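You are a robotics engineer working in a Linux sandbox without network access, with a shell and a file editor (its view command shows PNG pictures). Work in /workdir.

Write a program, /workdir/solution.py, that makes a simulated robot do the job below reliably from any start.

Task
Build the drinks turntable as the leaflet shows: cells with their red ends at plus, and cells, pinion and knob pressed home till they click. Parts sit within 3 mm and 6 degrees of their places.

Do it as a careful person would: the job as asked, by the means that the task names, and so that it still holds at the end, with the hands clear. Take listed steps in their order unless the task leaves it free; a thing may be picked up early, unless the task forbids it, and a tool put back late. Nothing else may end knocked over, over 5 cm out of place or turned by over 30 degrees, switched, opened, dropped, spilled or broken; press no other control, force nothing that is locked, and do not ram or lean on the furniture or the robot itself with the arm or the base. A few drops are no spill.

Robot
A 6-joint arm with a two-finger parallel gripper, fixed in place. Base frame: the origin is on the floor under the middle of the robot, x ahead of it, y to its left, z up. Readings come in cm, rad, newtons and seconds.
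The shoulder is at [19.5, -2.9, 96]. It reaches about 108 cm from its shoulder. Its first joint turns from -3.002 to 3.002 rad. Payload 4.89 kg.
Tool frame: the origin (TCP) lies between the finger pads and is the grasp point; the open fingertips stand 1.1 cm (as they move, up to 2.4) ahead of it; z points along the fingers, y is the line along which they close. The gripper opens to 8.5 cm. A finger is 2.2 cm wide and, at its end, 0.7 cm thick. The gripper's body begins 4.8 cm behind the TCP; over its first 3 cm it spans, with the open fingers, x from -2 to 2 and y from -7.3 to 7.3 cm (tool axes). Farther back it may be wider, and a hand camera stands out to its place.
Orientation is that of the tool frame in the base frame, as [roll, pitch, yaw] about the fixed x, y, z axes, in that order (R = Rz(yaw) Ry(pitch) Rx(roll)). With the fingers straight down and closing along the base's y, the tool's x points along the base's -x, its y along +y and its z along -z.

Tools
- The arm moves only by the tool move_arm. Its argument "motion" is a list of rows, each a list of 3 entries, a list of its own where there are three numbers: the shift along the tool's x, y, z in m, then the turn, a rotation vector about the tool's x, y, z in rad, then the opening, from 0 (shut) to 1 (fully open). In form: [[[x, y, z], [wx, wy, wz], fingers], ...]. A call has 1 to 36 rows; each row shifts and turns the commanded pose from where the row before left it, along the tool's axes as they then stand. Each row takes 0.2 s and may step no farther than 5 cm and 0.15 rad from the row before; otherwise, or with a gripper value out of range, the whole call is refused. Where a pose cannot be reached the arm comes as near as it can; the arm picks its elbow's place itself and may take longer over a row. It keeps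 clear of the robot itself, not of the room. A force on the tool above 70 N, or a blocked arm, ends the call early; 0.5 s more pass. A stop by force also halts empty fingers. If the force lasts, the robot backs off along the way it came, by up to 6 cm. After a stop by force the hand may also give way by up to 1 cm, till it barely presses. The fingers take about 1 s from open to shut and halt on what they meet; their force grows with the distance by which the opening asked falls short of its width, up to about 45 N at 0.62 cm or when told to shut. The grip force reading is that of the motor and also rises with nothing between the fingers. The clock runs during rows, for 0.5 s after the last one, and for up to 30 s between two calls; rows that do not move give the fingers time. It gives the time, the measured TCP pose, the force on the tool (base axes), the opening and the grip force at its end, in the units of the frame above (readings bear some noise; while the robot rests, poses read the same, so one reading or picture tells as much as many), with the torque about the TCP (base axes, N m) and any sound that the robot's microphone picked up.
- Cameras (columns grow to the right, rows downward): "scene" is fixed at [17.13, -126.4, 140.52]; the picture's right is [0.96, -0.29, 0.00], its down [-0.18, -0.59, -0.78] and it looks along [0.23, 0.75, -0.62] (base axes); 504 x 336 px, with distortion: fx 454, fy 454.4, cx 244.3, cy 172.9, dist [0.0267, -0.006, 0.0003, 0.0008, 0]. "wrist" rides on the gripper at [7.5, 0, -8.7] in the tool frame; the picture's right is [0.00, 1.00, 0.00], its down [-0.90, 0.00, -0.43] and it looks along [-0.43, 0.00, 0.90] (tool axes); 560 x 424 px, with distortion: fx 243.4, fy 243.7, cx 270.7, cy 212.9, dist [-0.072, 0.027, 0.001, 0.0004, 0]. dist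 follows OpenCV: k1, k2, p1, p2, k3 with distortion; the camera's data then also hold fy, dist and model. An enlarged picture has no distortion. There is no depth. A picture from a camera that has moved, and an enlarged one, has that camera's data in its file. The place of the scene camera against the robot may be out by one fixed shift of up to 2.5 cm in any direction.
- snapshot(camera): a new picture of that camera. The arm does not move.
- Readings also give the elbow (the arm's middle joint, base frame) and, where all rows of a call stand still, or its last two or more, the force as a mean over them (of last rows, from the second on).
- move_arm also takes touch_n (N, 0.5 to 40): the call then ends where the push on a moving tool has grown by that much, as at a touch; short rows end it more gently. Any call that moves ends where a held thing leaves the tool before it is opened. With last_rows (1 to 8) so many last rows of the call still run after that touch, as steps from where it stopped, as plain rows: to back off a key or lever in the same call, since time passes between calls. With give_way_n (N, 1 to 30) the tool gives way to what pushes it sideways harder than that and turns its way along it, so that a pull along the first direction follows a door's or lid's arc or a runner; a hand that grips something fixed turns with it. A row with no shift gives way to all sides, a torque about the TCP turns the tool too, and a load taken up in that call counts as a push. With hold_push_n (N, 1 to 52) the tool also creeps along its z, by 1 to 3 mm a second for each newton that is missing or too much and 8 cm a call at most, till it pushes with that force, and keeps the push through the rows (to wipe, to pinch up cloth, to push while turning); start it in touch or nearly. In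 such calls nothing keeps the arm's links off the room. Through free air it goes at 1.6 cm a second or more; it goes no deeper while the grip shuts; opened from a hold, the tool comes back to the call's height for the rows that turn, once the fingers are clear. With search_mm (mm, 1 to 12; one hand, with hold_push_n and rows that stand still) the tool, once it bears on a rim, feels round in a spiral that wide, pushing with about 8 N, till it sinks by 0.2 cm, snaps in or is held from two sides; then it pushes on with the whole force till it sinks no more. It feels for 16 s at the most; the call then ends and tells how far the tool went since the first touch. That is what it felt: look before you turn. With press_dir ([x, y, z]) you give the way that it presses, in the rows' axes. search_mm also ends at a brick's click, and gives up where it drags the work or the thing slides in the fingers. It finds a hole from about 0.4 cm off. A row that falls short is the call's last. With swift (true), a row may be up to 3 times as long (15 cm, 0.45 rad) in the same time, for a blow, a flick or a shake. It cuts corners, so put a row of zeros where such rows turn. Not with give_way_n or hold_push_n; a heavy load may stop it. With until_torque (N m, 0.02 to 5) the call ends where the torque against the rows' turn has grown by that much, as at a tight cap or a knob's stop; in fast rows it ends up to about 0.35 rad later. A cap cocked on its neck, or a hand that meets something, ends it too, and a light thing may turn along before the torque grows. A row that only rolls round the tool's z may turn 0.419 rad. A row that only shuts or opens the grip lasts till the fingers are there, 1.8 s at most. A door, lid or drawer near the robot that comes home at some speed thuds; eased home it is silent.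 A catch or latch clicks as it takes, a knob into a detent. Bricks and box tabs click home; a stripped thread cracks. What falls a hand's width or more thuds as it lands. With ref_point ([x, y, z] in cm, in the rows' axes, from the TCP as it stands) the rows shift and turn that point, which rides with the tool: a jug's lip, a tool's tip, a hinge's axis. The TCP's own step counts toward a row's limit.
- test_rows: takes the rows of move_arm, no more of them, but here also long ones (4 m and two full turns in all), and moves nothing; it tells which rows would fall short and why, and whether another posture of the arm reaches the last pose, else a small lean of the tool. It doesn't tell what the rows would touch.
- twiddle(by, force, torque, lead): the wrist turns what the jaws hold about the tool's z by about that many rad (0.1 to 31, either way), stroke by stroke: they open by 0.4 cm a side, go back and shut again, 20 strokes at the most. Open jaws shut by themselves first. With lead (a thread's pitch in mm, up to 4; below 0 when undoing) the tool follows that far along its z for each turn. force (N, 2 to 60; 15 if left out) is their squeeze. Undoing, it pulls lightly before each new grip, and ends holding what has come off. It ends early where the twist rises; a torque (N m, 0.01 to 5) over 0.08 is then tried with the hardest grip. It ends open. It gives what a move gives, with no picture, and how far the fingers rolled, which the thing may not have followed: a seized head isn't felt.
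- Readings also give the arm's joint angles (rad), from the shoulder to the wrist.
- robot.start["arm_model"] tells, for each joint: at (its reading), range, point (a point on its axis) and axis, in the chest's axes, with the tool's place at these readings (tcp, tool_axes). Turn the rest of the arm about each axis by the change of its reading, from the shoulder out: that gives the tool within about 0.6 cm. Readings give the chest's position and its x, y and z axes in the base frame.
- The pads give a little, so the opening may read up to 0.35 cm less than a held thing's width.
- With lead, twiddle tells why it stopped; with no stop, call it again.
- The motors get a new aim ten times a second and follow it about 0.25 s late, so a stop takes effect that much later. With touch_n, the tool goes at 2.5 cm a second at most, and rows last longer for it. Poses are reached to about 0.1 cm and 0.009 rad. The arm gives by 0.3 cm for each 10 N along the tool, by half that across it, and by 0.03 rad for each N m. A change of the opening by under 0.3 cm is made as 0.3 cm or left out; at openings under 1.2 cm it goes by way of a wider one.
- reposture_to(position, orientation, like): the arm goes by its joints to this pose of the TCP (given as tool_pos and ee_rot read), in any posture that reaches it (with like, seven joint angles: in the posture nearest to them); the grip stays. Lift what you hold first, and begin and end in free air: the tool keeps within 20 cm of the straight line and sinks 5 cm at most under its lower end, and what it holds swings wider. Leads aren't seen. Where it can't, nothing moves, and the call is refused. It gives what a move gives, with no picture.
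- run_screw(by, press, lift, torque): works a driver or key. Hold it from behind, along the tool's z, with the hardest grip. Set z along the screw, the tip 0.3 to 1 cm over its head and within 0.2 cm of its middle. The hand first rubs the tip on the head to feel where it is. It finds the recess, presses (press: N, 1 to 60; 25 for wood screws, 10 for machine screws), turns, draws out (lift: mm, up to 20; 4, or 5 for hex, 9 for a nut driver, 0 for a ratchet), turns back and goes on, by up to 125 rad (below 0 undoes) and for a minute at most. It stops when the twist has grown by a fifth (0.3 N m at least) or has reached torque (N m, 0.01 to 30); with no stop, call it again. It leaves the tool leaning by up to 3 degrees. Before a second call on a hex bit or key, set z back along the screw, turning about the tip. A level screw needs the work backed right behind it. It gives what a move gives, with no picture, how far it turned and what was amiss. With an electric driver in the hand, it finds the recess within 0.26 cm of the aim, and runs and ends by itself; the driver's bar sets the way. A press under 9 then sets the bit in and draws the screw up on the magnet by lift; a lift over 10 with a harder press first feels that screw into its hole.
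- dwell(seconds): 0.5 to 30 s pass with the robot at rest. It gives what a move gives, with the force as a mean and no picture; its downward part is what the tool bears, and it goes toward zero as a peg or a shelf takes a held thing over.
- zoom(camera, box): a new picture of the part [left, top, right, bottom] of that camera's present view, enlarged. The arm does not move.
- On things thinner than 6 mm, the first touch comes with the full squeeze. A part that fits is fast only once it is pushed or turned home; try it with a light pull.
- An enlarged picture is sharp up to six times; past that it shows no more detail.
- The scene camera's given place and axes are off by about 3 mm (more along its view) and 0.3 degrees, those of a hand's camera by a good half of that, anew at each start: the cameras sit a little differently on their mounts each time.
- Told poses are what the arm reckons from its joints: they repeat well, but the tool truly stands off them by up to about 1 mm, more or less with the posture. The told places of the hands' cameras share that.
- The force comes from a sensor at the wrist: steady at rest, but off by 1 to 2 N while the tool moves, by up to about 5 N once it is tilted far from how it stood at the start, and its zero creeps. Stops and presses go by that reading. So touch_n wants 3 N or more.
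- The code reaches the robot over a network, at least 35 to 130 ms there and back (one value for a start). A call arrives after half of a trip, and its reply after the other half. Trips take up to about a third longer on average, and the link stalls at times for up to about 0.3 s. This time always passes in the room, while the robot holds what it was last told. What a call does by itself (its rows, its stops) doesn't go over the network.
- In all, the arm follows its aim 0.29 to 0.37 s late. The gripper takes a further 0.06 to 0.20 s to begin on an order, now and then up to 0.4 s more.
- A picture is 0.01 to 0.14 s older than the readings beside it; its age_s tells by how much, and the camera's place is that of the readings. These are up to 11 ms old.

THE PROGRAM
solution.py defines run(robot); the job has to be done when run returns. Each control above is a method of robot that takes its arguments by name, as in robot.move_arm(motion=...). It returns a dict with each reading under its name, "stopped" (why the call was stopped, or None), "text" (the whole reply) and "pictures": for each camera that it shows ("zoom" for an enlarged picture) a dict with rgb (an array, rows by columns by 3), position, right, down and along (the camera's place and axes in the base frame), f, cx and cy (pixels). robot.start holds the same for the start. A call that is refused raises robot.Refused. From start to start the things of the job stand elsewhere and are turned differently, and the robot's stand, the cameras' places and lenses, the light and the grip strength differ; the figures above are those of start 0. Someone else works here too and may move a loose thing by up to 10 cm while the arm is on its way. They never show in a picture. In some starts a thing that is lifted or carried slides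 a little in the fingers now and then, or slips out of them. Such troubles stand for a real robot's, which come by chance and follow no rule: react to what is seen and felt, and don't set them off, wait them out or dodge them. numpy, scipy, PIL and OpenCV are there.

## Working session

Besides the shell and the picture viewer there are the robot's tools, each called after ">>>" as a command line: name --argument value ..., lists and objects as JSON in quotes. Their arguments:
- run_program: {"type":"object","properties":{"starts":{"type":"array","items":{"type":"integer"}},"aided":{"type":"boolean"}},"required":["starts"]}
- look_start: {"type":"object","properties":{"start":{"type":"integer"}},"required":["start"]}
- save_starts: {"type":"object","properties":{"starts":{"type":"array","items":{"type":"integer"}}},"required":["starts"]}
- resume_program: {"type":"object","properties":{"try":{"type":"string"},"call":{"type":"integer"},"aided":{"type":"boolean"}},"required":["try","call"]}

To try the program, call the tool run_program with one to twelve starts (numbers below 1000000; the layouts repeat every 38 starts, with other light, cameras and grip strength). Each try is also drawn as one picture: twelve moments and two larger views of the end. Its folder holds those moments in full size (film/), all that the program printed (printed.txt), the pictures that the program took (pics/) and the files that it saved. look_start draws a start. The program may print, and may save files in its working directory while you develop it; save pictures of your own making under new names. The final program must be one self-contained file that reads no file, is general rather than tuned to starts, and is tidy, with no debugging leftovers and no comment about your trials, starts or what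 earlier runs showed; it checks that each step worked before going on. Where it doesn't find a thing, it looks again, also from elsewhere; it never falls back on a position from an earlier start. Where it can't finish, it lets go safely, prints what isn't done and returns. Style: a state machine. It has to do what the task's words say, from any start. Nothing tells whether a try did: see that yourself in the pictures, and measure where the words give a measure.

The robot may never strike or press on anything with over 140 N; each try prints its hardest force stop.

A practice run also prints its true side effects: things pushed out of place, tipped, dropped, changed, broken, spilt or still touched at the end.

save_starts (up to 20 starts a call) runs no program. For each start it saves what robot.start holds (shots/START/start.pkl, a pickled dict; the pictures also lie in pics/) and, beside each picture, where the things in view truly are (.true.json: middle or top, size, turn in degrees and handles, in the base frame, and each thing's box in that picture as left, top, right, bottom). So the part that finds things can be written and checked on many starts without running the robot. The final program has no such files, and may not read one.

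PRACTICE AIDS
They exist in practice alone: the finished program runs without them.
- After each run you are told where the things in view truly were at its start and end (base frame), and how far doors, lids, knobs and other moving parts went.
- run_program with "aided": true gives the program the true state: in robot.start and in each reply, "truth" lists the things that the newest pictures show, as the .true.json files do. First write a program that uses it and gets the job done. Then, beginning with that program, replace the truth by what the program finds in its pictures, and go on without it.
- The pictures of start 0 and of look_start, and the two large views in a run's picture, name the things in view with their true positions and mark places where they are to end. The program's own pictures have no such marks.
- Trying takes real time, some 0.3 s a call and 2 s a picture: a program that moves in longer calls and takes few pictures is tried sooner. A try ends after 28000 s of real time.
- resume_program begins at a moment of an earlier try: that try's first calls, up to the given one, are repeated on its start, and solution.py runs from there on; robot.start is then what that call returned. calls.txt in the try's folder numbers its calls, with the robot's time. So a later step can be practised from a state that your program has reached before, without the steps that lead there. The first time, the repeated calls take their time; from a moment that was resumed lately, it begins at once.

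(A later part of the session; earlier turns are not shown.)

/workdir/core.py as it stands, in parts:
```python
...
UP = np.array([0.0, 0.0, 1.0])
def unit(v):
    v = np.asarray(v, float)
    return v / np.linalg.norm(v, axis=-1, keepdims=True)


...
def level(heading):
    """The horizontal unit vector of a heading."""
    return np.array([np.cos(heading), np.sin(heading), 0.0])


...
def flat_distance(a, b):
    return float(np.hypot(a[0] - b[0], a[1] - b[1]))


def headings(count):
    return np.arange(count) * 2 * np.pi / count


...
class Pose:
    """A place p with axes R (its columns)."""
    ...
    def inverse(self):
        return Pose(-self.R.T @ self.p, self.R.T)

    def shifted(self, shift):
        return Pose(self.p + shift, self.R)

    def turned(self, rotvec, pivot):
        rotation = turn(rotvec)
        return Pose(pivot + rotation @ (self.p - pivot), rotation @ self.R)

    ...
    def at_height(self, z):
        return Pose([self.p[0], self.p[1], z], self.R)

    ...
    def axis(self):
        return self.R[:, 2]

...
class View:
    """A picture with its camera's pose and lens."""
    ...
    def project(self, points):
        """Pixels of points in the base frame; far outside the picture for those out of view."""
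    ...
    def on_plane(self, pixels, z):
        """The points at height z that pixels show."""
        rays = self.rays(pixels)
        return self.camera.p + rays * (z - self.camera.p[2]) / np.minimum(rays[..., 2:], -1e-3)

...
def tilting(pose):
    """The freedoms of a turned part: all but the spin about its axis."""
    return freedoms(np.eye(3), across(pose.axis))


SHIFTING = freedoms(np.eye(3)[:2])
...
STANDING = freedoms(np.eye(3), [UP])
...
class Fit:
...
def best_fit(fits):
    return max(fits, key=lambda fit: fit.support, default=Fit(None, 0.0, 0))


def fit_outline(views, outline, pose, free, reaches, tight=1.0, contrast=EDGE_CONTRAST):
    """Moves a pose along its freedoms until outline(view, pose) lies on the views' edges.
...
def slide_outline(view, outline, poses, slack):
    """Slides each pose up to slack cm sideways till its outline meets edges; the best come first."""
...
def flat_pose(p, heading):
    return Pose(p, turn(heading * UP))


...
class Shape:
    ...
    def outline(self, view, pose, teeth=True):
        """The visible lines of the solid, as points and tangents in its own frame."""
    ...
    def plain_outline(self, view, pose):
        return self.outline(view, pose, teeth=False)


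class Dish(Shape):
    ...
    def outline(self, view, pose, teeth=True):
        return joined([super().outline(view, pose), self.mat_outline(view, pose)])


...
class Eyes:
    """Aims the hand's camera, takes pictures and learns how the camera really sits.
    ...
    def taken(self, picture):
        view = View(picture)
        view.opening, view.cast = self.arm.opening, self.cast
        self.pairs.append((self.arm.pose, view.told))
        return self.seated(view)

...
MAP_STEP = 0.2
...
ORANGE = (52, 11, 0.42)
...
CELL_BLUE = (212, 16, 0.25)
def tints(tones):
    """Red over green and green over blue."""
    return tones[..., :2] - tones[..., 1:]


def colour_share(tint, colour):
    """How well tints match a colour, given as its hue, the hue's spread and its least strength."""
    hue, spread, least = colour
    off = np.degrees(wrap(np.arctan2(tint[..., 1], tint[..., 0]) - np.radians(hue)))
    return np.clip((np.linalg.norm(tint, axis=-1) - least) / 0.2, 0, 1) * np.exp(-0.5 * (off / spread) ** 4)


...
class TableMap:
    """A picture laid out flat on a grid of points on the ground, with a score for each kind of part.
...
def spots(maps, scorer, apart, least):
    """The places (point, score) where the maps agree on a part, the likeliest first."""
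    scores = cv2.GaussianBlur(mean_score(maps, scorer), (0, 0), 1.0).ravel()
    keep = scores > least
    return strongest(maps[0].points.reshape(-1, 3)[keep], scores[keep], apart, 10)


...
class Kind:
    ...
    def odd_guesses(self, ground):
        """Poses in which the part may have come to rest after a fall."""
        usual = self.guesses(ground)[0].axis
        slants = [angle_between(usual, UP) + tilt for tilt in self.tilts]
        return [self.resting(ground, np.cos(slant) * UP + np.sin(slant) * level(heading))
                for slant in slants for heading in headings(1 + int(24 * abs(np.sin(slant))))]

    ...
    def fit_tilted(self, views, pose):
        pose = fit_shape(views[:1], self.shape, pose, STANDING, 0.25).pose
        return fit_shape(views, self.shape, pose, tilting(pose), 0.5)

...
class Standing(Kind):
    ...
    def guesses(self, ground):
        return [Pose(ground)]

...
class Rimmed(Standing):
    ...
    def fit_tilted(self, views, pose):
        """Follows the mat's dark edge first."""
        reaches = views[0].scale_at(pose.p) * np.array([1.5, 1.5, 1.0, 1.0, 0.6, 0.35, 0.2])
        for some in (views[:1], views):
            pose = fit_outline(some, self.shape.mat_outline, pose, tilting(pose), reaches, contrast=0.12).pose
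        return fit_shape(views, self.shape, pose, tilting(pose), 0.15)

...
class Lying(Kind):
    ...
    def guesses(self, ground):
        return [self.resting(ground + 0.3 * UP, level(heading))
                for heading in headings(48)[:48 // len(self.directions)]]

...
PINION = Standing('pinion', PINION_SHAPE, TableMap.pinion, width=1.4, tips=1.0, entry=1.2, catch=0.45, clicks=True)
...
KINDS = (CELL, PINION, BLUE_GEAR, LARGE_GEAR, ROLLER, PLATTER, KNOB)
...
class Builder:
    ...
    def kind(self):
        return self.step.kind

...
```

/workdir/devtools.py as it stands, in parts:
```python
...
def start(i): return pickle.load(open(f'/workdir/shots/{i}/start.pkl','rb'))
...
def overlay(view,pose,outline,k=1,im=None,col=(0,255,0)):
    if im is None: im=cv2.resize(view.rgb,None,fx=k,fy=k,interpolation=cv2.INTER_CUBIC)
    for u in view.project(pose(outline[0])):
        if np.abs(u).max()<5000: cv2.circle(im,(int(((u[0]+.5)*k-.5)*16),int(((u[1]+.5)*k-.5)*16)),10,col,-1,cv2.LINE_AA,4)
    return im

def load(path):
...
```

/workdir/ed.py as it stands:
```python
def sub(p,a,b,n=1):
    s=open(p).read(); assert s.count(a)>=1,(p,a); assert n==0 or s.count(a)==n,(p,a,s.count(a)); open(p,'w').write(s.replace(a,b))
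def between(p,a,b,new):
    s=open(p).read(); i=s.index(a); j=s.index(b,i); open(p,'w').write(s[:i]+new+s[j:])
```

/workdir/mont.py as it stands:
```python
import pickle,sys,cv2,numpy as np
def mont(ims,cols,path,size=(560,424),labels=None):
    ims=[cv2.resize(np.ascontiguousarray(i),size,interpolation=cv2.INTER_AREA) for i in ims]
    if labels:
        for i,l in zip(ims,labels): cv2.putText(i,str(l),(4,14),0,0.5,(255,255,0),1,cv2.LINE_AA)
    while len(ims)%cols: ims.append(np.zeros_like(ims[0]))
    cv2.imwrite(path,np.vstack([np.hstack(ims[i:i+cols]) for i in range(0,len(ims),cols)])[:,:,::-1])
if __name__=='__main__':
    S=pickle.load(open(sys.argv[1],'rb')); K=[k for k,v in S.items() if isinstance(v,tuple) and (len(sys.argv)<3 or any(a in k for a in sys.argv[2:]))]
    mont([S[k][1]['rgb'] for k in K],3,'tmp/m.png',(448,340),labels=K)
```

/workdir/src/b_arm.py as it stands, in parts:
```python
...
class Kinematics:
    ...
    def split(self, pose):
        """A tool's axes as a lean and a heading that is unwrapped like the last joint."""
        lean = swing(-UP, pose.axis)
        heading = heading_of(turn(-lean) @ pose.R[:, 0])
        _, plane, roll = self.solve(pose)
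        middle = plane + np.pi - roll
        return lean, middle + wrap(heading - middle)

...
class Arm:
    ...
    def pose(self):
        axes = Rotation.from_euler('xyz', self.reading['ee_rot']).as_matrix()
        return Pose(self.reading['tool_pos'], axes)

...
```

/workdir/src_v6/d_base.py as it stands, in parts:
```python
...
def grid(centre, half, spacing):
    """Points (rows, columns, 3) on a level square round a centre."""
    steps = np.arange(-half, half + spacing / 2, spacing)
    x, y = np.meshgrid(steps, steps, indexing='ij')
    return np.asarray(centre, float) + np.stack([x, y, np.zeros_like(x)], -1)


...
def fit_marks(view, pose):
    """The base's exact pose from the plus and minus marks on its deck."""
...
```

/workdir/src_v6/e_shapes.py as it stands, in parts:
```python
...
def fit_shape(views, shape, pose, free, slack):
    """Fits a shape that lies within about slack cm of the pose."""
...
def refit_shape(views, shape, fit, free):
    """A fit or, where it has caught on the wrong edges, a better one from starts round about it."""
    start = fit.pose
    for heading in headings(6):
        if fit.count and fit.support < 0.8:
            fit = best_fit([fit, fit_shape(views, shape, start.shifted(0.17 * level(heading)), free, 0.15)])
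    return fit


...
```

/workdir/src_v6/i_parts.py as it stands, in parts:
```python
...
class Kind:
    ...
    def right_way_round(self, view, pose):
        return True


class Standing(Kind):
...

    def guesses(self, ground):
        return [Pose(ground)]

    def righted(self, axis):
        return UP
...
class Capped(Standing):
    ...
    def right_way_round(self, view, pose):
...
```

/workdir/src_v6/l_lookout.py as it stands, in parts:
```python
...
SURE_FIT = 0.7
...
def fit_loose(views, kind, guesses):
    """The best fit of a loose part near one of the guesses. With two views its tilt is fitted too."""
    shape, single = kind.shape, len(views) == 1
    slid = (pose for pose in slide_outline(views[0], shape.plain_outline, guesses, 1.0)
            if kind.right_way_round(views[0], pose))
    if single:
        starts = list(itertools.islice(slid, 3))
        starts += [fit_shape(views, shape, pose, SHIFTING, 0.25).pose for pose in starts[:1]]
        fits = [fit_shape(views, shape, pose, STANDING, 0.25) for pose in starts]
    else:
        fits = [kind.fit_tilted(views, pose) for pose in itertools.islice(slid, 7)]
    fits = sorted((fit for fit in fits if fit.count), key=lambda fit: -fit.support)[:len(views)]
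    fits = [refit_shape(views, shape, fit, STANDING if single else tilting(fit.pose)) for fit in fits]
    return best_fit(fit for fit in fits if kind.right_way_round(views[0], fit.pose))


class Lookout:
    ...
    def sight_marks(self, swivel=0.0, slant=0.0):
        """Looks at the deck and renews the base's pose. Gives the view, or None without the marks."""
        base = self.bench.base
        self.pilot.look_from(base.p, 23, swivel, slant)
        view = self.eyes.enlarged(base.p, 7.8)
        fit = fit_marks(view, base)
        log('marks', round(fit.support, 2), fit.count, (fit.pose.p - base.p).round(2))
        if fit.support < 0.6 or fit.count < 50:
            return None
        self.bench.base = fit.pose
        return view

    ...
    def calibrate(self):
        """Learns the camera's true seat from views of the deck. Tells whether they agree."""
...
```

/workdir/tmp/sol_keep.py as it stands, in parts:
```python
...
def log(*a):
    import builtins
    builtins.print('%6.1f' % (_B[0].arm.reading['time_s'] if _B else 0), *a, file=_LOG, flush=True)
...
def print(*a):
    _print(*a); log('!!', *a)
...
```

```bash
cd /workdir; grep -h " marks " runs/03[2-7]*/log.txt | awk '{print $3}' | sort -n | uniq -c | tr '\n' ';'; echo; grep -H " marks 0\.[0-7]" runs/03[2-7]*/log.txt | head -40; grep -h "calibrated" runs/0[23]*/log.txt | sed 's/.*\] *[-0-9.]* *\[//; s/\].*//' | awk '{print $1,$2,$3}' | python3 -c "
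import sys,numpy as np
a=np.array([[float(x) for x in l.split()] for l in sys.stdin if len(l.split())==3]); print(len(a),a.mean(0),a.std(0),a.min(0),a.max(0))"
```

```text
     74 0.0;      8 0.01;     35 0.02;      2 0.09;      1 0.1;      1 0.14;      1 0.15;      1 0.78;      1 0.86;      1 0.87;      1 0.88;      2 0.89;      2 0.9;      2 0.91;      1 0.92;     17 0.97;     44 0.98;     16 0.99;    539 1.0;
runs/033_start52/log.txt: 690.3 marks 0.0 0 [0. 0. 0.]
runs/036_start67/log.txt: 644.7 marks 0.02 116 [-0.61  0.75  0.91]
runs/036_start67/log.txt: 650.4 marks 0.0 0 [0. 0. 0.]
runs/036_start67/log.txt: 660.8 marks 0.02 116 [-0.2   0.72  0.52]
runs/036_start67/log.txt: 670.7 marks 0.0 0 [0. 0. 0.]
runs/036_start67/log.txt: 681.4 marks 0.0 0 [0. 0. 0.]
runs/036_start67/log.txt: 697.5 marks 0.01 116 [-0.12  0.44 -0.64]
runs/036_start67/log.txt: 718.9 marks 0.0 0 [0. 0. 0.]
runs/036_start67/log.txt: 729.4 marks 0.02 116 [-0.22  0.6   0.41]
runs/036_start67/log.txt: 739.5 marks 0.0 0 [0. 0. 0.]
runs/036_start67/log.txt: 750.4 marks 0.0 0 [0. 0. 0.]
runs/036_start67/log.txt: 766.7 marks 0.0 0 [0. 0. 0.]
runs/036_start67/log.txt: 787.9 marks 0.0 0 [0. 0. 0.]
runs/036_start67/log.txt: 798.3 marks 0.02 116 [-0.38  0.64  0.41]
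runs/036_start67/log.txt: 808.2 marks 0.02 116 [-0.34  0.73  1.06]
runs/036_start67/log.txt: 819.0 marks 0.0 0 [0. 0. 0.]
runs/036_start67/log.txt: 835.4 marks 0.09 116 [-0.49  0.56  0.44]
runs/036_start67/log.txt: 856.7 marks 0.0 0 [0. 0. 0.]
runs/036_start67/log.txt: 867.1 marks 0.02 116 [-0.31  0.81  1.07]
runs/036_start67/log.txt: 877.0 marks 0.01 116 [ 0.15  0.62 -0.52]
runs/036_start67/log.txt: 887.6 marks 0.0 0 [0. 0. 0.]
runs/036_start67/log.txt: 903.6 marks 0.0 0 [0. 0. 0.]
runs/036_start67/log.txt: 924.8 marks 0.0 0 [0. 0. 0.]
runs/036_start67/log.txt: 935.2 marks 0.02 116 [-0.41  0.48  0.01]
runs/036_start67/log.txt: 945.1 marks 0.0 0 [0. 0. 0.]
runs/036_start67/log.txt: 956.1 marks 0.0 0 [0. 0. 0.]
runs/036_start67/log.txt: 972.2 marks 0.02 116 [ 0.36  0.63 -0.07]
runs/036_start67/log.txt: 993.5 marks 0.0 0 [0. 0. 0.]
runs/036_start67/log.txt:1004.0 marks 0.0 0 [0. 0. 0.]
runs/036_start67/log.txt:1014.1 marks 0.02 116 [-0.44  0.57 -0.28]
runs/036_start67/log.txt:1024.9 marks 0.0 0 [0. 0. 0.]
runs/036_start67/log.txt:1041.0 marks 0.0 0 [0. 0. 0.]
runs/036_start67/log.txt:1062.2 marks 0.0 0 [0. 0. 0.]
runs/036_start67/log.txt:1072.7 marks 0.0 0 [0. 0. 0.]
runs/036_start67/log.txt:1082.6 marks 0.02 116 [-0.05  0.62 -0.01]
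runs/036_start67/log.txt:1093.3 marks 0.0 0 [0. 0. 0.]
runs/036_start67/log.txt:1109.3 marks 0.15 116 [-0.52  0.51 -0.73]
runs/036_start67/log.txt:1130.5 marks 0.0 0 [0. 0. 0.]
runs/036_start67/log.txt:1141.2 marks 0.01 116 [-0.5   0.44 -0.1 ]
runs/036_start67/log.txt:1150.9 marks 0.02 116 [-0.35  0.52 -0.07]
95 [ 7.48905263  0.02631579 -8.75715789] [0.09810922 0.09263457 0.15520216] [ 7.26 -0.22 -9.26] [ 7.66  0.27 -8.36]
```

```bash
cd /workdir; for r in 033 036 037 038; do echo "$r: $(grep -l 'no longer' runs/${r}_*/printed.txt | wc -l) of $(ls -d runs/${r}_* | wc -l)"; done; grep -H "no longer" runs/03[367]*/printed.txt; python3 - <<'P'
from ed import *
between('src/d_base.py', 'def fit_marks(view, pose):', '        guesses = [pose.turned(spin * UP, pose.p)', '''def fit_marks(view, pose):
    """The base's exact pose from the plus and minus marks on its deck, sought close to the given one first."""
    fit, sight = Fit(pose, 0.0, 0), unit(view.camera.p - pose.p)
    for slack, lift in ((0.6, 0), (1.5, 0), (1.5, 0.6), (1.5, -0.6), (0.6, 1.2), (0.6, -1.2)):
        shifts = grid([0, 0, 0], slack, 0.06).reshape(-1, 3)
''')
P
sed -n '/^def fit_marks/,/^def fit_tab/p' src/d_base.py; cat ed.py
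```

```text
033: 3 of 12
036: 2 of 12
037: 0 of 8
038: 7 of 12
runs/033_start50/printed.txt:pinion: it no longer lies where it was seen
runs/033_start58/printed.txt:pinion: it no longer lies where it was seen
runs/033_start63/printed.txt:blue gear: it no longer lies where it was seen
runs/033_start63/printed.txt:blue gear: it no longer lies where it was seen
runs/033_start63/printed.txt:blue gear: it no longer lies where it was seen
runs/033_start63/printed.txt:blue gear: it no longer lies where it was seen
runs/033_start63/printed.txt:blue gear: it no longer lies where it was seen
runs/036_start67/printed.txt:large gear: it no longer lies where it was seen
runs/036_start70/printed.txt:blue gear: it no longer lies where it was seen
def fit_marks(view, pose):
    """The base's exact pose from the plus and minus marks on its deck, sought close to the given one first."""
    fit, sight = Fit(pose, 0.0, 0), unit(view.camera.p - pose.p)
    for slack, lift in ((0.6, 0), (1.5, 0), (1.5, 0.6), (1.5, -0.6), (0.6, 1.2), (0.6, -1.2)):
        shifts = grid([0, 0, 0], slack, 0.06).reshape(-1, 3)
        guesses = [pose.turned(spin * UP, pose.p).shifted(lift * sight) for spin in np.arange(-0.07, 0.071, 0.00875)]
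        scores = np.array([np.clip(lightness_of_marks(view, guess, shifts, 3), -0.25, 0.25).mean(axis=1)
                           for guess in guesses])
        spin, shift = np.unravel_index(scores.argmax(), scores.shape)
        fit = best_fit([fit, refit_marks(view, guesses[spin].shifted(shifts[shift]), STANDING, 1.0)])
        if fit.support > 0.8:
            break
    return fit


def fit_tab(view, pose):
def sub(p,a,b,n=1):
    s=open(p).read(); assert s.count(a)>=1,(p,a); assert n==0 or s.count(a)==n,(p,a,s.count(a)); open(p,'w').write(s.replace(a,b))
def between(p,a,b,new):
    s=open(p).read(); i=s.index(a); j=s.index(b,i); open(p,'w').write(s[:i]+new+s[j:])
```

```bash
cd /workdir; cat > t_sheet.py <<'P'
import sys, cv2, glob
from mont import mont
ims=[];lab=[]
for a in sys.argv[1:]:
    run,i,j=a.split(':')
    fs=sorted(glob.glob(f'runs/{run}/pics/*.png'), key=lambda f:int(f.split('/')[-1].split('_')[0]))[int(i):int(j)]
    for k,f in enumerate(fs): ims.append(cv2.imread(f)[:,:,::-1].copy()); lab.append(f'{run[-2:]} {int(i)+k}')
mont(ims,10,'tmp/m.png',(168,127),lab)
P
python3 t_sheet.py 038_start83:50:80 038_start84:56:86 038_start86:38:78
```

```text
(no output)
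```

View /workdir/tmp/m.png

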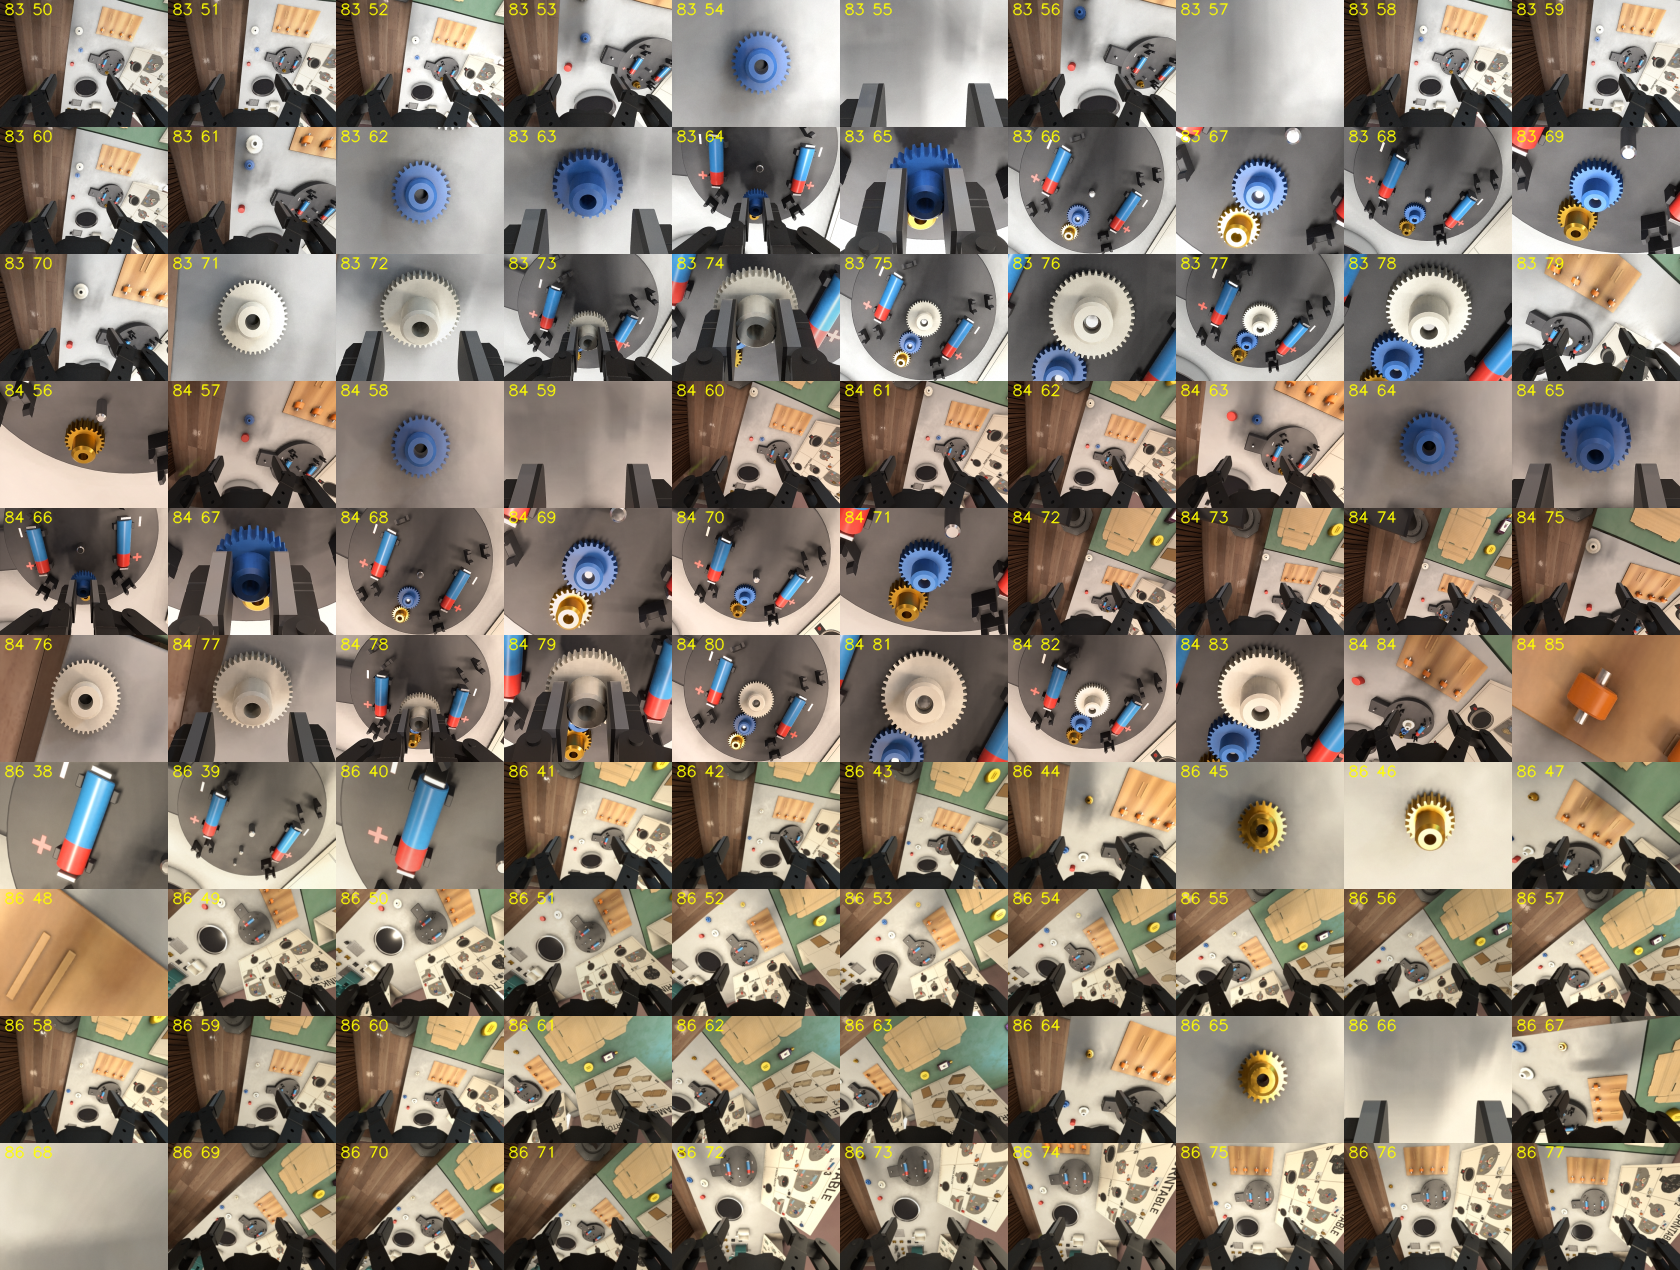

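```bash
cd /workdir; python3 - <<'P'
from ed import *
sub('src/l_lookout.py', "if fit.support < 0.6 or fit.count < 50:", "if fit.support < SURE_FIT or fit.count < 50:")
P
sh mkcore.sh; cat > t_off.py <<'P'
import sys, glob, json
from devtools import *
def picture(path):
    j=json.load(open(path+'.json')); j['rgb']=np.array(Image.open(path+'.png').convert('RGB')); return j
NOM=Pose([7.5,0,-8.7], np.column_stack([[0,1,0],unit([-0.9,0,-0.43]),unit([-0.43,0,0.9])]))
class Off:
    """Rebuilds the calibrated eyes of a run from its pictures."""
    def __init__(self, run, middle, yaw, skip=0):
        self.files=[f[:-4] for f in sorted(glob.glob(f'runs/{run}/pics/*.png'), key=lambda f:int(f.split('/')[-1].split('_')[0]))]
        class R: pass
        rb=R(); rb.start={'pictures':{'wrist':picture(f'runs/{run}/pics/000_wrist')}}
        self.arm=R(); self.arm.opening=8.5; self.arm.pose=View(rb.start['pictures']['wrist']).told@NOM.inverse()
        self.eyes=Eyes(rb,self.arm)
        true=flat_pose(np.array(middle,float),np.radians(yaw)); true.p+=2.6*level(true.heading+np.pi/2); true.p[2]=76.8
        zs=[i for i,f in enumerate(self.files) if f.endswith('zoom')][skip:skip+6]
        base=true; S=[]
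        for i in zs:
            v=self.view(i); fit=fit_marks(v,base); base=fit.pose; S.append((v,base))
        self.base,self.miss=self.eyes.calibrate(S[1:]); self.true=true
    def view(self,i):
        p=picture(self.files[i]); self.arm.pose=View(p).told@NOM.inverse()
        return self.eyes.taken(p)
P
cat > t_tmp.py <<'P'
from t_off import *
for run,m,y in (('038_start82',[51.5,-73.2,76.4],-90),('038_start84',[56.2,-61.6,76.4],-85)):
    print(run, Off(run,m,y).miss)
o=Off('038_start86',[52.6,-58.2,76.4],-84); print(o.miss,o.base.p)
g=np.array([31.7,-43.7,o.base.p[2]-2.8])
ims=[]
for idx in ([45],[45,46],[65]):
    vs=[o.view(i) for i in idx]
    fit=fit_loose(vs,PINION,PINION.guesses(g) if len(idx)==1 else PINION.odd_guesses(g))
    print(idx,fit.support,fit.count,fit.pose and (fit.pose.p.round(2),fit.pose.axis.round(2)))
    for v in vs: ims.append(overlay(v,fit.pose,PINION.shape.outline(v,fit.pose)))
for i in (44,64,67,69,70):
    v=o.view(i); pts=grid(g,20,MAP_STEP)
    m=TableMap(v,pts,lambda p,e: np.zeros(p.shape[:-1],bool))
    print(i,[(p.round(1),round(s,2)) for p,s in spots([m],TableMap.pinion,2.2,0.1)][:4])
ims.append(o.view(67).rgb); ims.append(o.view(69).rgb)
mont(ims,3,'tmp/m.png')
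P
python3 t_tmp.py
```

```text
038_start82 0.3647028901919014
038_start84 0.3235343126748663
0.3633865024089752 [ 55.22483958 -58.01710701  76.79103205]
[45] 0.35135135135135137 222 (array([ 31.37, -43.85,  74.28]), array([0., 0., 1.]))
[45, 46] 0.6016260162601627 246 (array([ 31.74, -43.76,  75.19]), array([-0.  ,  0.18, -0.98]))
[65] 0.9369369369369369 222 (array([ 31.79, -43.86,  73.97]), array([0., 0., 1.]))
44 [(array([ 31.7, -43.7,  74. ]), 0.74), (array([ 51.7, -35.1,  74. ]), 0.27), (array([ 46.3, -35.1,  74. ]), 0.26), (array([ 45.9, -38.3,  74. ]), 0.19)]
64 [(array([ 31.7, -43.9,  74. ]), 0.72), (array([ 46.3, -35.1,  74. ]), 0.25), (array([ 51.3, -35.1,  74. ]), 0.2), (array([ 41.1, -35.3,  74. ]), 0.15)]
67 [(array([ 28.9, -51.5,  74. ]), 0.31), (array([ 45.9, -37.3,  74. ]), 0.21), (array([ 40.9, -37.7,  74. ]), 0.14), (array([ 41.1, -35.5,  74. ]), 0.13)]
69 [(array([ 50.7, -35.1,  74. ]), 0.12), (array([ 46.3, -35.3,  74. ]), 0.11), (array([ 46.7, -23.7,  74. ]), 0.1)]
70 [(array([ 46.1, -35.5,  74. ]), 0.15), (array([ 51.7, -35.1,  74. ]), 0.15), (array([ 40.9, -37.3,  74. ]), 0.1)]
```

View /workdir/tmp/m.png

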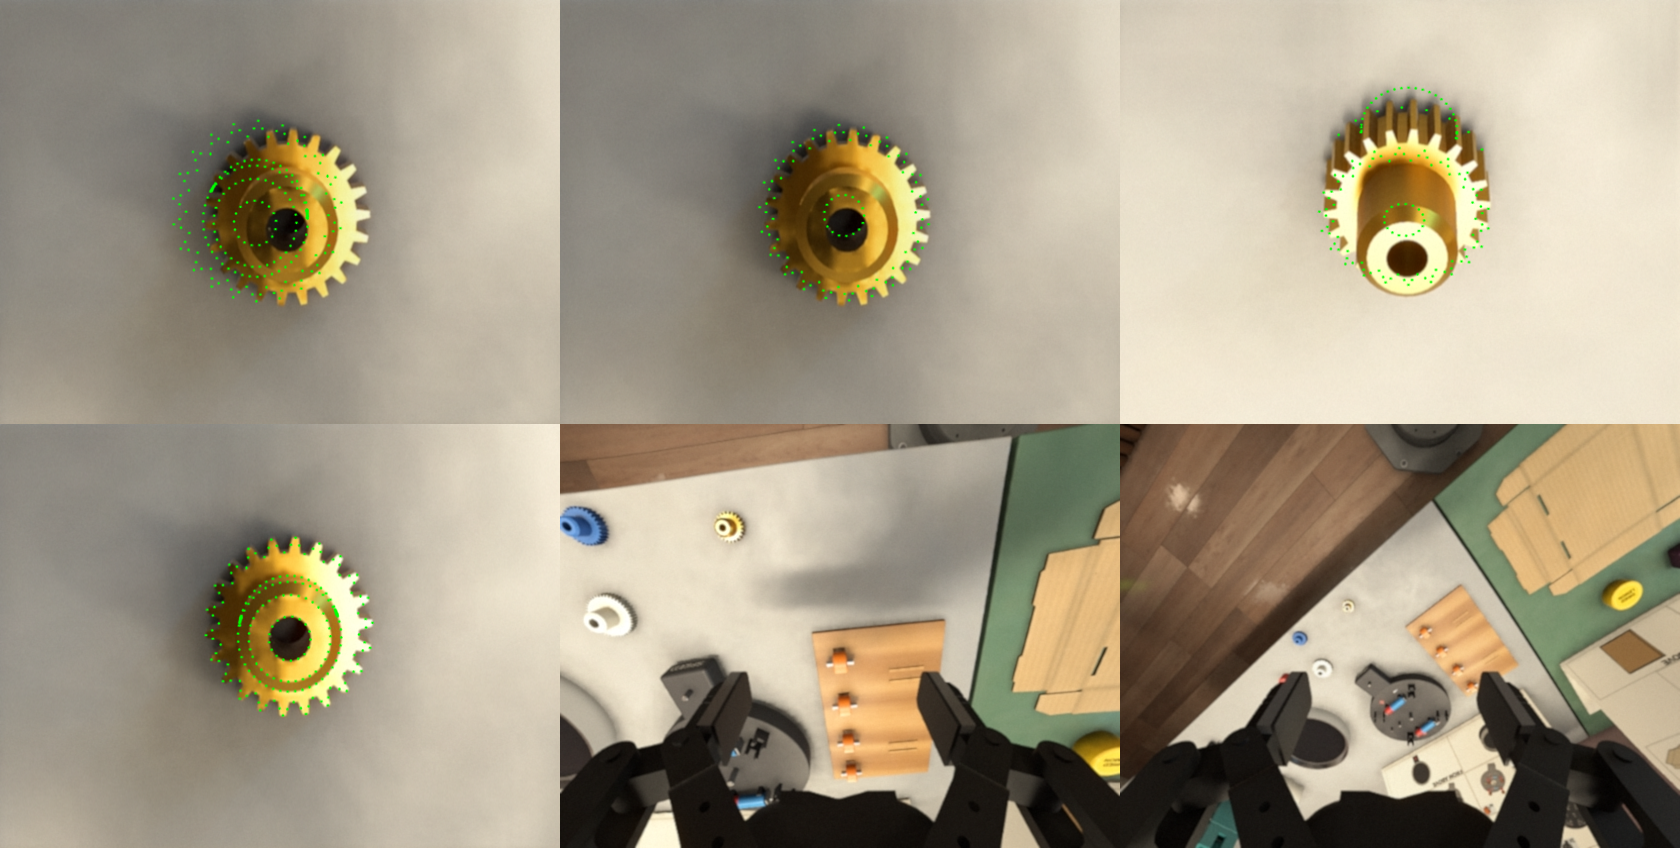

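```bash
cd /workdir; cat t_ident.py; python3 - <<'P'
from ed import *
sub('src/e_shapes.py', """    for heading in headings(6):
        if fit.count and fit.support < 0.8:
            fit = best_fit([fit, fit_shape(views, shape, start.shifted(0.17 * level(heading)), free, 0.15)])
""", """    for distance, heading in itertools.product((0.17, 0.35), headings(6)):
        if fit.count and fit.support < 0.8:
            fit = best_fit([fit, fit_shape(views, shape, start.shifted(distance * level(heading)), free, 0.15)])
""")
P
sh mkcore.sh; python3 t_tmp.py | sed -n 4,6p
```

```text
import sys,glob,time; sys.path.insert(0,'/workdir')
import core; core.log=core.keep=lambda *a:None
from devtools import *
from multiprocessing import Pool
KN={k.name:k for k in KINDS}
def one(d):
    out=[]; rng=np.random.default_rng(1)
    for n,k in enumerate(load(d+'/save.pkl')):
        if k[0]!='identify' or len(k[2])!=1 or k[3] is None or fit_shape(k[2],KN[k[1]].shape,k[3],STANDING,0.1).support<0.65: continue
        kind=KN[k[1]]; views,pose,ground=k[2:]
        for t in range(3):
            g=ground+np.r_[rng.uniform(-.5,.5,2),0]
            t0=time.time(); f=fit_loose(views,kind,kind.guesses(g))
            out.append((d,n,k[1],f.support,time.time()-t0))
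    return out
if __name__=='__main__':
    cv2.setNumThreads(1)
    with Pool(2) as p: R=sum(p.map(one,sorted(glob.glob('runs/03[36]_*'))),[])
    for name in KN:
        s=np.array([r[3] for r in R if r[2]==name]); print(name,len(s),np.quantile(s,[0,.02,.1,.5]).round(2),np.mean([r[4] for r in R if r[2]==name]).round(2))
    for r in R:
        if r[3]<.7: print(r)
[45] 0.38009049773755654 221 (array([ 31.7 , -43.7 ,  74.29]), array([0., 0., 1.]))
[45, 46] 0.6016260162601627 246 (array([ 31.74, -43.76,  75.19]), array([-0.  ,  0.18, -0.98]))
[65] 0.9369369369369369 222 (array([ 31.79, -43.86,  73.97]), array([0., 0., 1.]))
```

```bash
cd /workdir; python3 - <<'P'
from ed import *
between('src/e_shapes.py', 'def refit_shape(', '    for distance, heading', '''def refit_shape(views, shape, fit, start, free):
    """A fit or, where it has caught on the wrong edges, a better one from round about a starting pose."""
''')
between('src/l_lookout.py', '    if single:\n', '    return best_fit(fit for fit in fits if kind', '''    if single:
        starts = list(itertools.islice(slid, 3))
        starts += [fit_shape(views, shape, pose, SHIFTING, 0.25).pose for pose in starts[:1]]
        fits = [fit_shape(views, shape, pose, STANDING, 0.25) for pose in starts]
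    else:
        fits = [kind.fit_tilted(views, pose) for pose in itertools.islice(slid, 7)]
    fits = sorted((fit for fit in fits if fit.count), key=lambda fit: -fit.support)[:len(views)]
    if single:
        fits = [refit_shape(views, shape, fit, fit.pose.at_height(guesses[0].p[2]), STANDING) for fit in fits]
    else:
        fits = [refit_shape(views, shape, fit, fit.pose, tilting(fit.pose)) for fit in fits]
''')
P
sh mkcore.sh; python3 t_tmp.py | sed -n 4,6p; grep -n "refit_shape" src/*.py; time python3 t_ident.py
```

```text
[45] 0.4009009009009009 222 (array([ 31.79, -43.84,  73.52]), array([0., 0., 1.]))
[45, 46] 0.6016260162601627 246 (array([ 31.74, -43.76,  75.19]), array([-0.  ,  0.18, -0.98]))
[65] 0.9369369369369369 222 (array([ 31.79, -43.86,  73.97]), array([0., 0., 1.]))
src/e_shapes.py:144:def refit_shape(views, shape, fit, start, free):
src/l_lookout.py:22:        fits = [refit_shape(views, shape, fit, fit.pose.at_height(guesses[0].p[2]), STANDING) for fit in fits]
src/l_lookout.py:24:        fits = [refit_shape(views, shape, fit, fit.pose, tilting(fit.pose)) for fit in fits]
cell 132 [0.72 0.74 0.78 0.84] 0.27
pinion 78 [0.91 0.92 0.93 0.97] 0.12
blue gear 117 [0.92 0.92 0.97 0.98] 0.13
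large gear 72 [0.85 0.85 0.86 0.92] 0.16
roller 276 [0.75 0.76 0.79 0.88] 0.18
platter 72 [0.83 0.84 0.84 0.89] 0.14
knob 69 [0.93 0.93 0.94 0.95] 0.06
real	1m16.186s
user	2m21.528s
sys	0m3.328s
```

```bash
cd /workdir; cat > t_tmp.py <<'P'
from t_off import *
o=Off('038_start86',[52.6,-58.2,76.4],-84)
v=o.view(45); sh=PINION.shape; ims=[]
t=Pose([31.79,-43.86,73.97])
for free,slack in ((STANDING,0.15),(STANDING,0.05),(SHIFTING,0.15),(SHIFTING,0.05)):
    f=fit_shape([v],sh,t,free,slack); print(f.support,f.pose.p.round(2))
    ims.append(overlay(v,f.pose,sh.outline(v,f.pose),2)[200:700,330:830])
p=fit_outline([v],sh.plain_outline,t,STANDING,[10,6,3]).pose; print(p.p)
ims.append(overlay(v,p,sh.plain_outline(v,p),2)[200:700,330:830])
ims.append(overlay(v,t,sh.plain_outline(v,t),2)[200:700,330:830])
mont(ims,3,'tmp/m.png',(500,500))
P
python3 t_tmp.py
```

```text
0.9459459459459459 [ 31.81 -43.86  73.9 ]
0.9459459459459459 [ 31.81 -43.86  73.9 ]
0.9324324324324325 [ 31.8  -43.85  73.97]
0.9369369369369369 [ 31.8  -43.85  73.97]
[ 31.80424624 -43.85290805  73.95967314]
```

View /workdir/tmp/m.png

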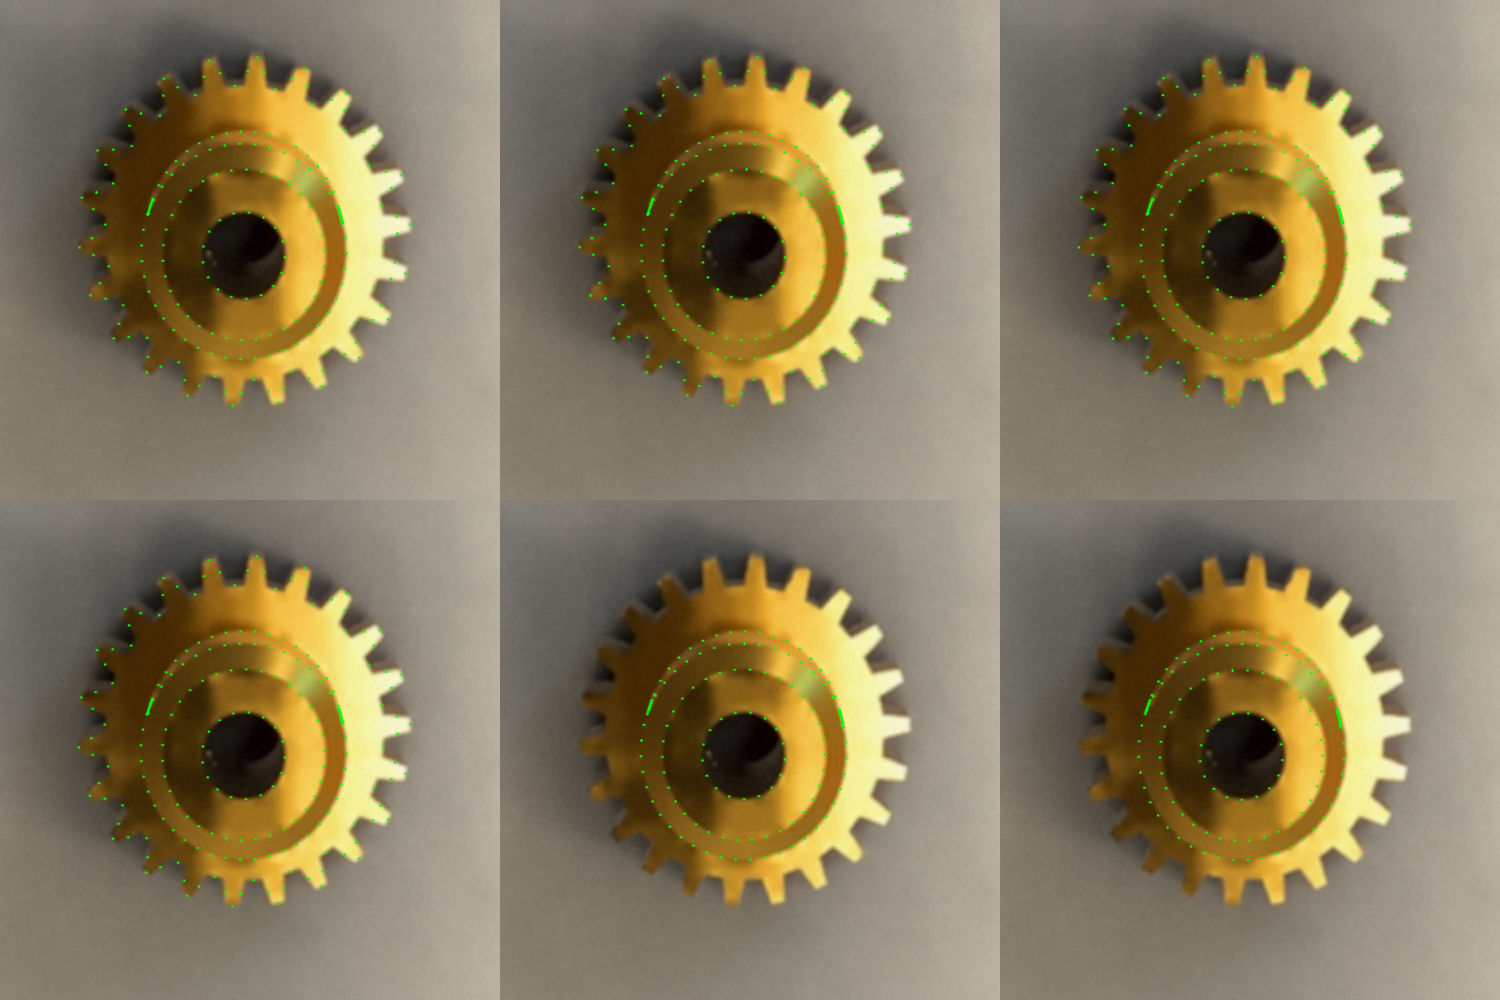

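```bash
cd /workdir; cat > t_tmp.py <<'P'
from t_off import *
import core; core.log=core.keep=lambda *a:None
import glob
def slid_err(v,kind,true,g,toothed):
    sh=kind.shape
    if toothed:
        gs=[flat_pose(g,k*2*np.pi/sh.teeth[0]/4) for k in range(4)]
        p=slide_outline(v,sh.outline,gs,1.0)[0]
    else: p=slide_outline(v,sh.plain_outline,[Pose(g)],1.0)[0]
    return flat_distance(p.p,v.on_plane(v.project(true.p),g[2]))
o=Off('038_start86',[52.6,-58.2,76.4],-84)
v=o.view(45); t=Pose([31.8,-43.85,73.97])
print([slid_err(v,PINION,t,np.array([31.7,-43.7,73.99]),k) for k in (0,1)])
KN={k.name:k for k in KINDS}; E={}
rng=np.random.default_rng(0)
for d in sorted(glob.glob('runs/03[3467]_*')):
    for k in load(d+'/save.pkl'):
        if k[0]=='identify' and len(k[2])==1 and k[3] is not None and KN[k[1]].shape.teeth and fit_shape(k[2],KN[k[1]].shape,k[3],STANDING,0.1).support>0.8:
            for _ in range(2):
                g=k[4]+np.r_[rng.uniform(-.5,.5,2),0]
                E.setdefault(k[1],[]).append([slid_err(k[2][0],KN[k[1]],k[3],g,t) for t in (0,1)])
for n,e in E.items(): print(n,len(e),np.quantile(e,[.5,.9,.97,1],axis=0).T.round(2).tolist())
P
python3 t_tmp.py
```

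```text
[0.5266604663417334, 0.021870125086338146]
pinion 72 [[0.04, 0.07, 0.09, 0.1], [0.03, 0.05, 0.07, 0.09]]
blue gear 98 [[0.04, 0.07, 0.08, 0.09], [0.03, 0.05, 0.06, 0.08]]
large gear 66 [[0.04, 0.07, 0.09, 0.11], [0.03, 0.05, 0.07, 0.07]]
```

```bash
cd /workdir; cp src_v6/e_shapes.py src/e_shapes.py; cp src_v6/l_lookout.py src/l_lookout.py; python3 - <<'P'
from ed import *
sub('src/l_lookout.py', "if fit.support < 0.6 or fit.count < 50:", "if fit.support < SURE_FIT or fit.count < 50:")
sub('src/l_lookout.py', """    slid = (pose for pose in slide_outline(views[0], shape.plain_outline, guesses, 1.0)
            if kind.right_way_round(views[0], pose))
""", """    slid = (pose for pose in slide_outline(views[0], shape.outline if single else shape.plain_outline, guesses, 1.0)
            if kind.right_way_round(views[0], pose))
""")
sub('src/i_parts.py', """    def guesses(self, ground):
        return [Pose(ground)]
""", """    def guesses(self, ground):
        teeth = self.shape.teeth
        return [flat_pose(ground, spin) for spin in (headings(4) / teeth[0] if teeth else [0])]
""")
P
sh mkcore.sh; cat > t_tmp.py <<'P'
from t_off import *
o=Off('038_start86',[52.6,-58.2,76.4],-84)
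g=np.array([31.7,-43.7,o.base.p[2]-2.8])
for idx in ([45],[65]):
    fit=fit_loose([o.view(i) for i in idx],PINION,PINION.guesses(g)); print(idx,fit.support,fit.pose.p.round(2))
P
python3 t_tmp.py; python3 t_ident.py
```

```text
[45] 0.9459459459459459 [ 31.81 -43.86  73.9 ]
[65] 0.9369369369369369 [ 31.79 -43.86  73.97]
cell 132 [0.72 0.74 0.78 0.84] 0.28
pinion 78 [0.91 0.92 0.93 0.98] 0.24
blue gear 117 [0.92 0.92 0.97 0.98] 0.25
large gear 72 [0.85 0.85 0.86 0.92] 0.29
roller 276 [0.74 0.76 0.79 0.88] 0.2
platter 72 [0.83 0.84 0.84 0.89] 0.18
knob 69 [0.93 0.93 0.94 0.95] 0.07
```

```bash
cd /workdir; python3 - <<'P'
# the last whole-deck view before the platter goes on, in each try of run 038
from t_off import *
import glob
ims=[];lab=[]
for s in range(82,94):
    fs=sorted(glob.glob(f'runs/038_start{s}/pics/*_zoom.png'), key=lambda f:int(f.split('/')[-1].split('_')[0]))
    best=None
    for f in fs:
        j=json.load(open(f[:-4]+'.json'))
        if 500<j['f']<700 and j['along'][2]<-0.8 and j['position'][2]>96:
            im=np.array(Image.open(f).convert('RGB')); t=tints(np.log(im.astype(np.float32)+10))
            if colour_share(t,CELL_BLUE).sum()>1500 and colour_share(t,ORANGE).sum()>500: best=(f,im)
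    if best: ims.append(best[1]); lab.append(f'{s} '+best[0].split('/')[-1])
mont(ims,4,'tmp/m.png',(448,340),lab)
P
```

```text
(no output)
```

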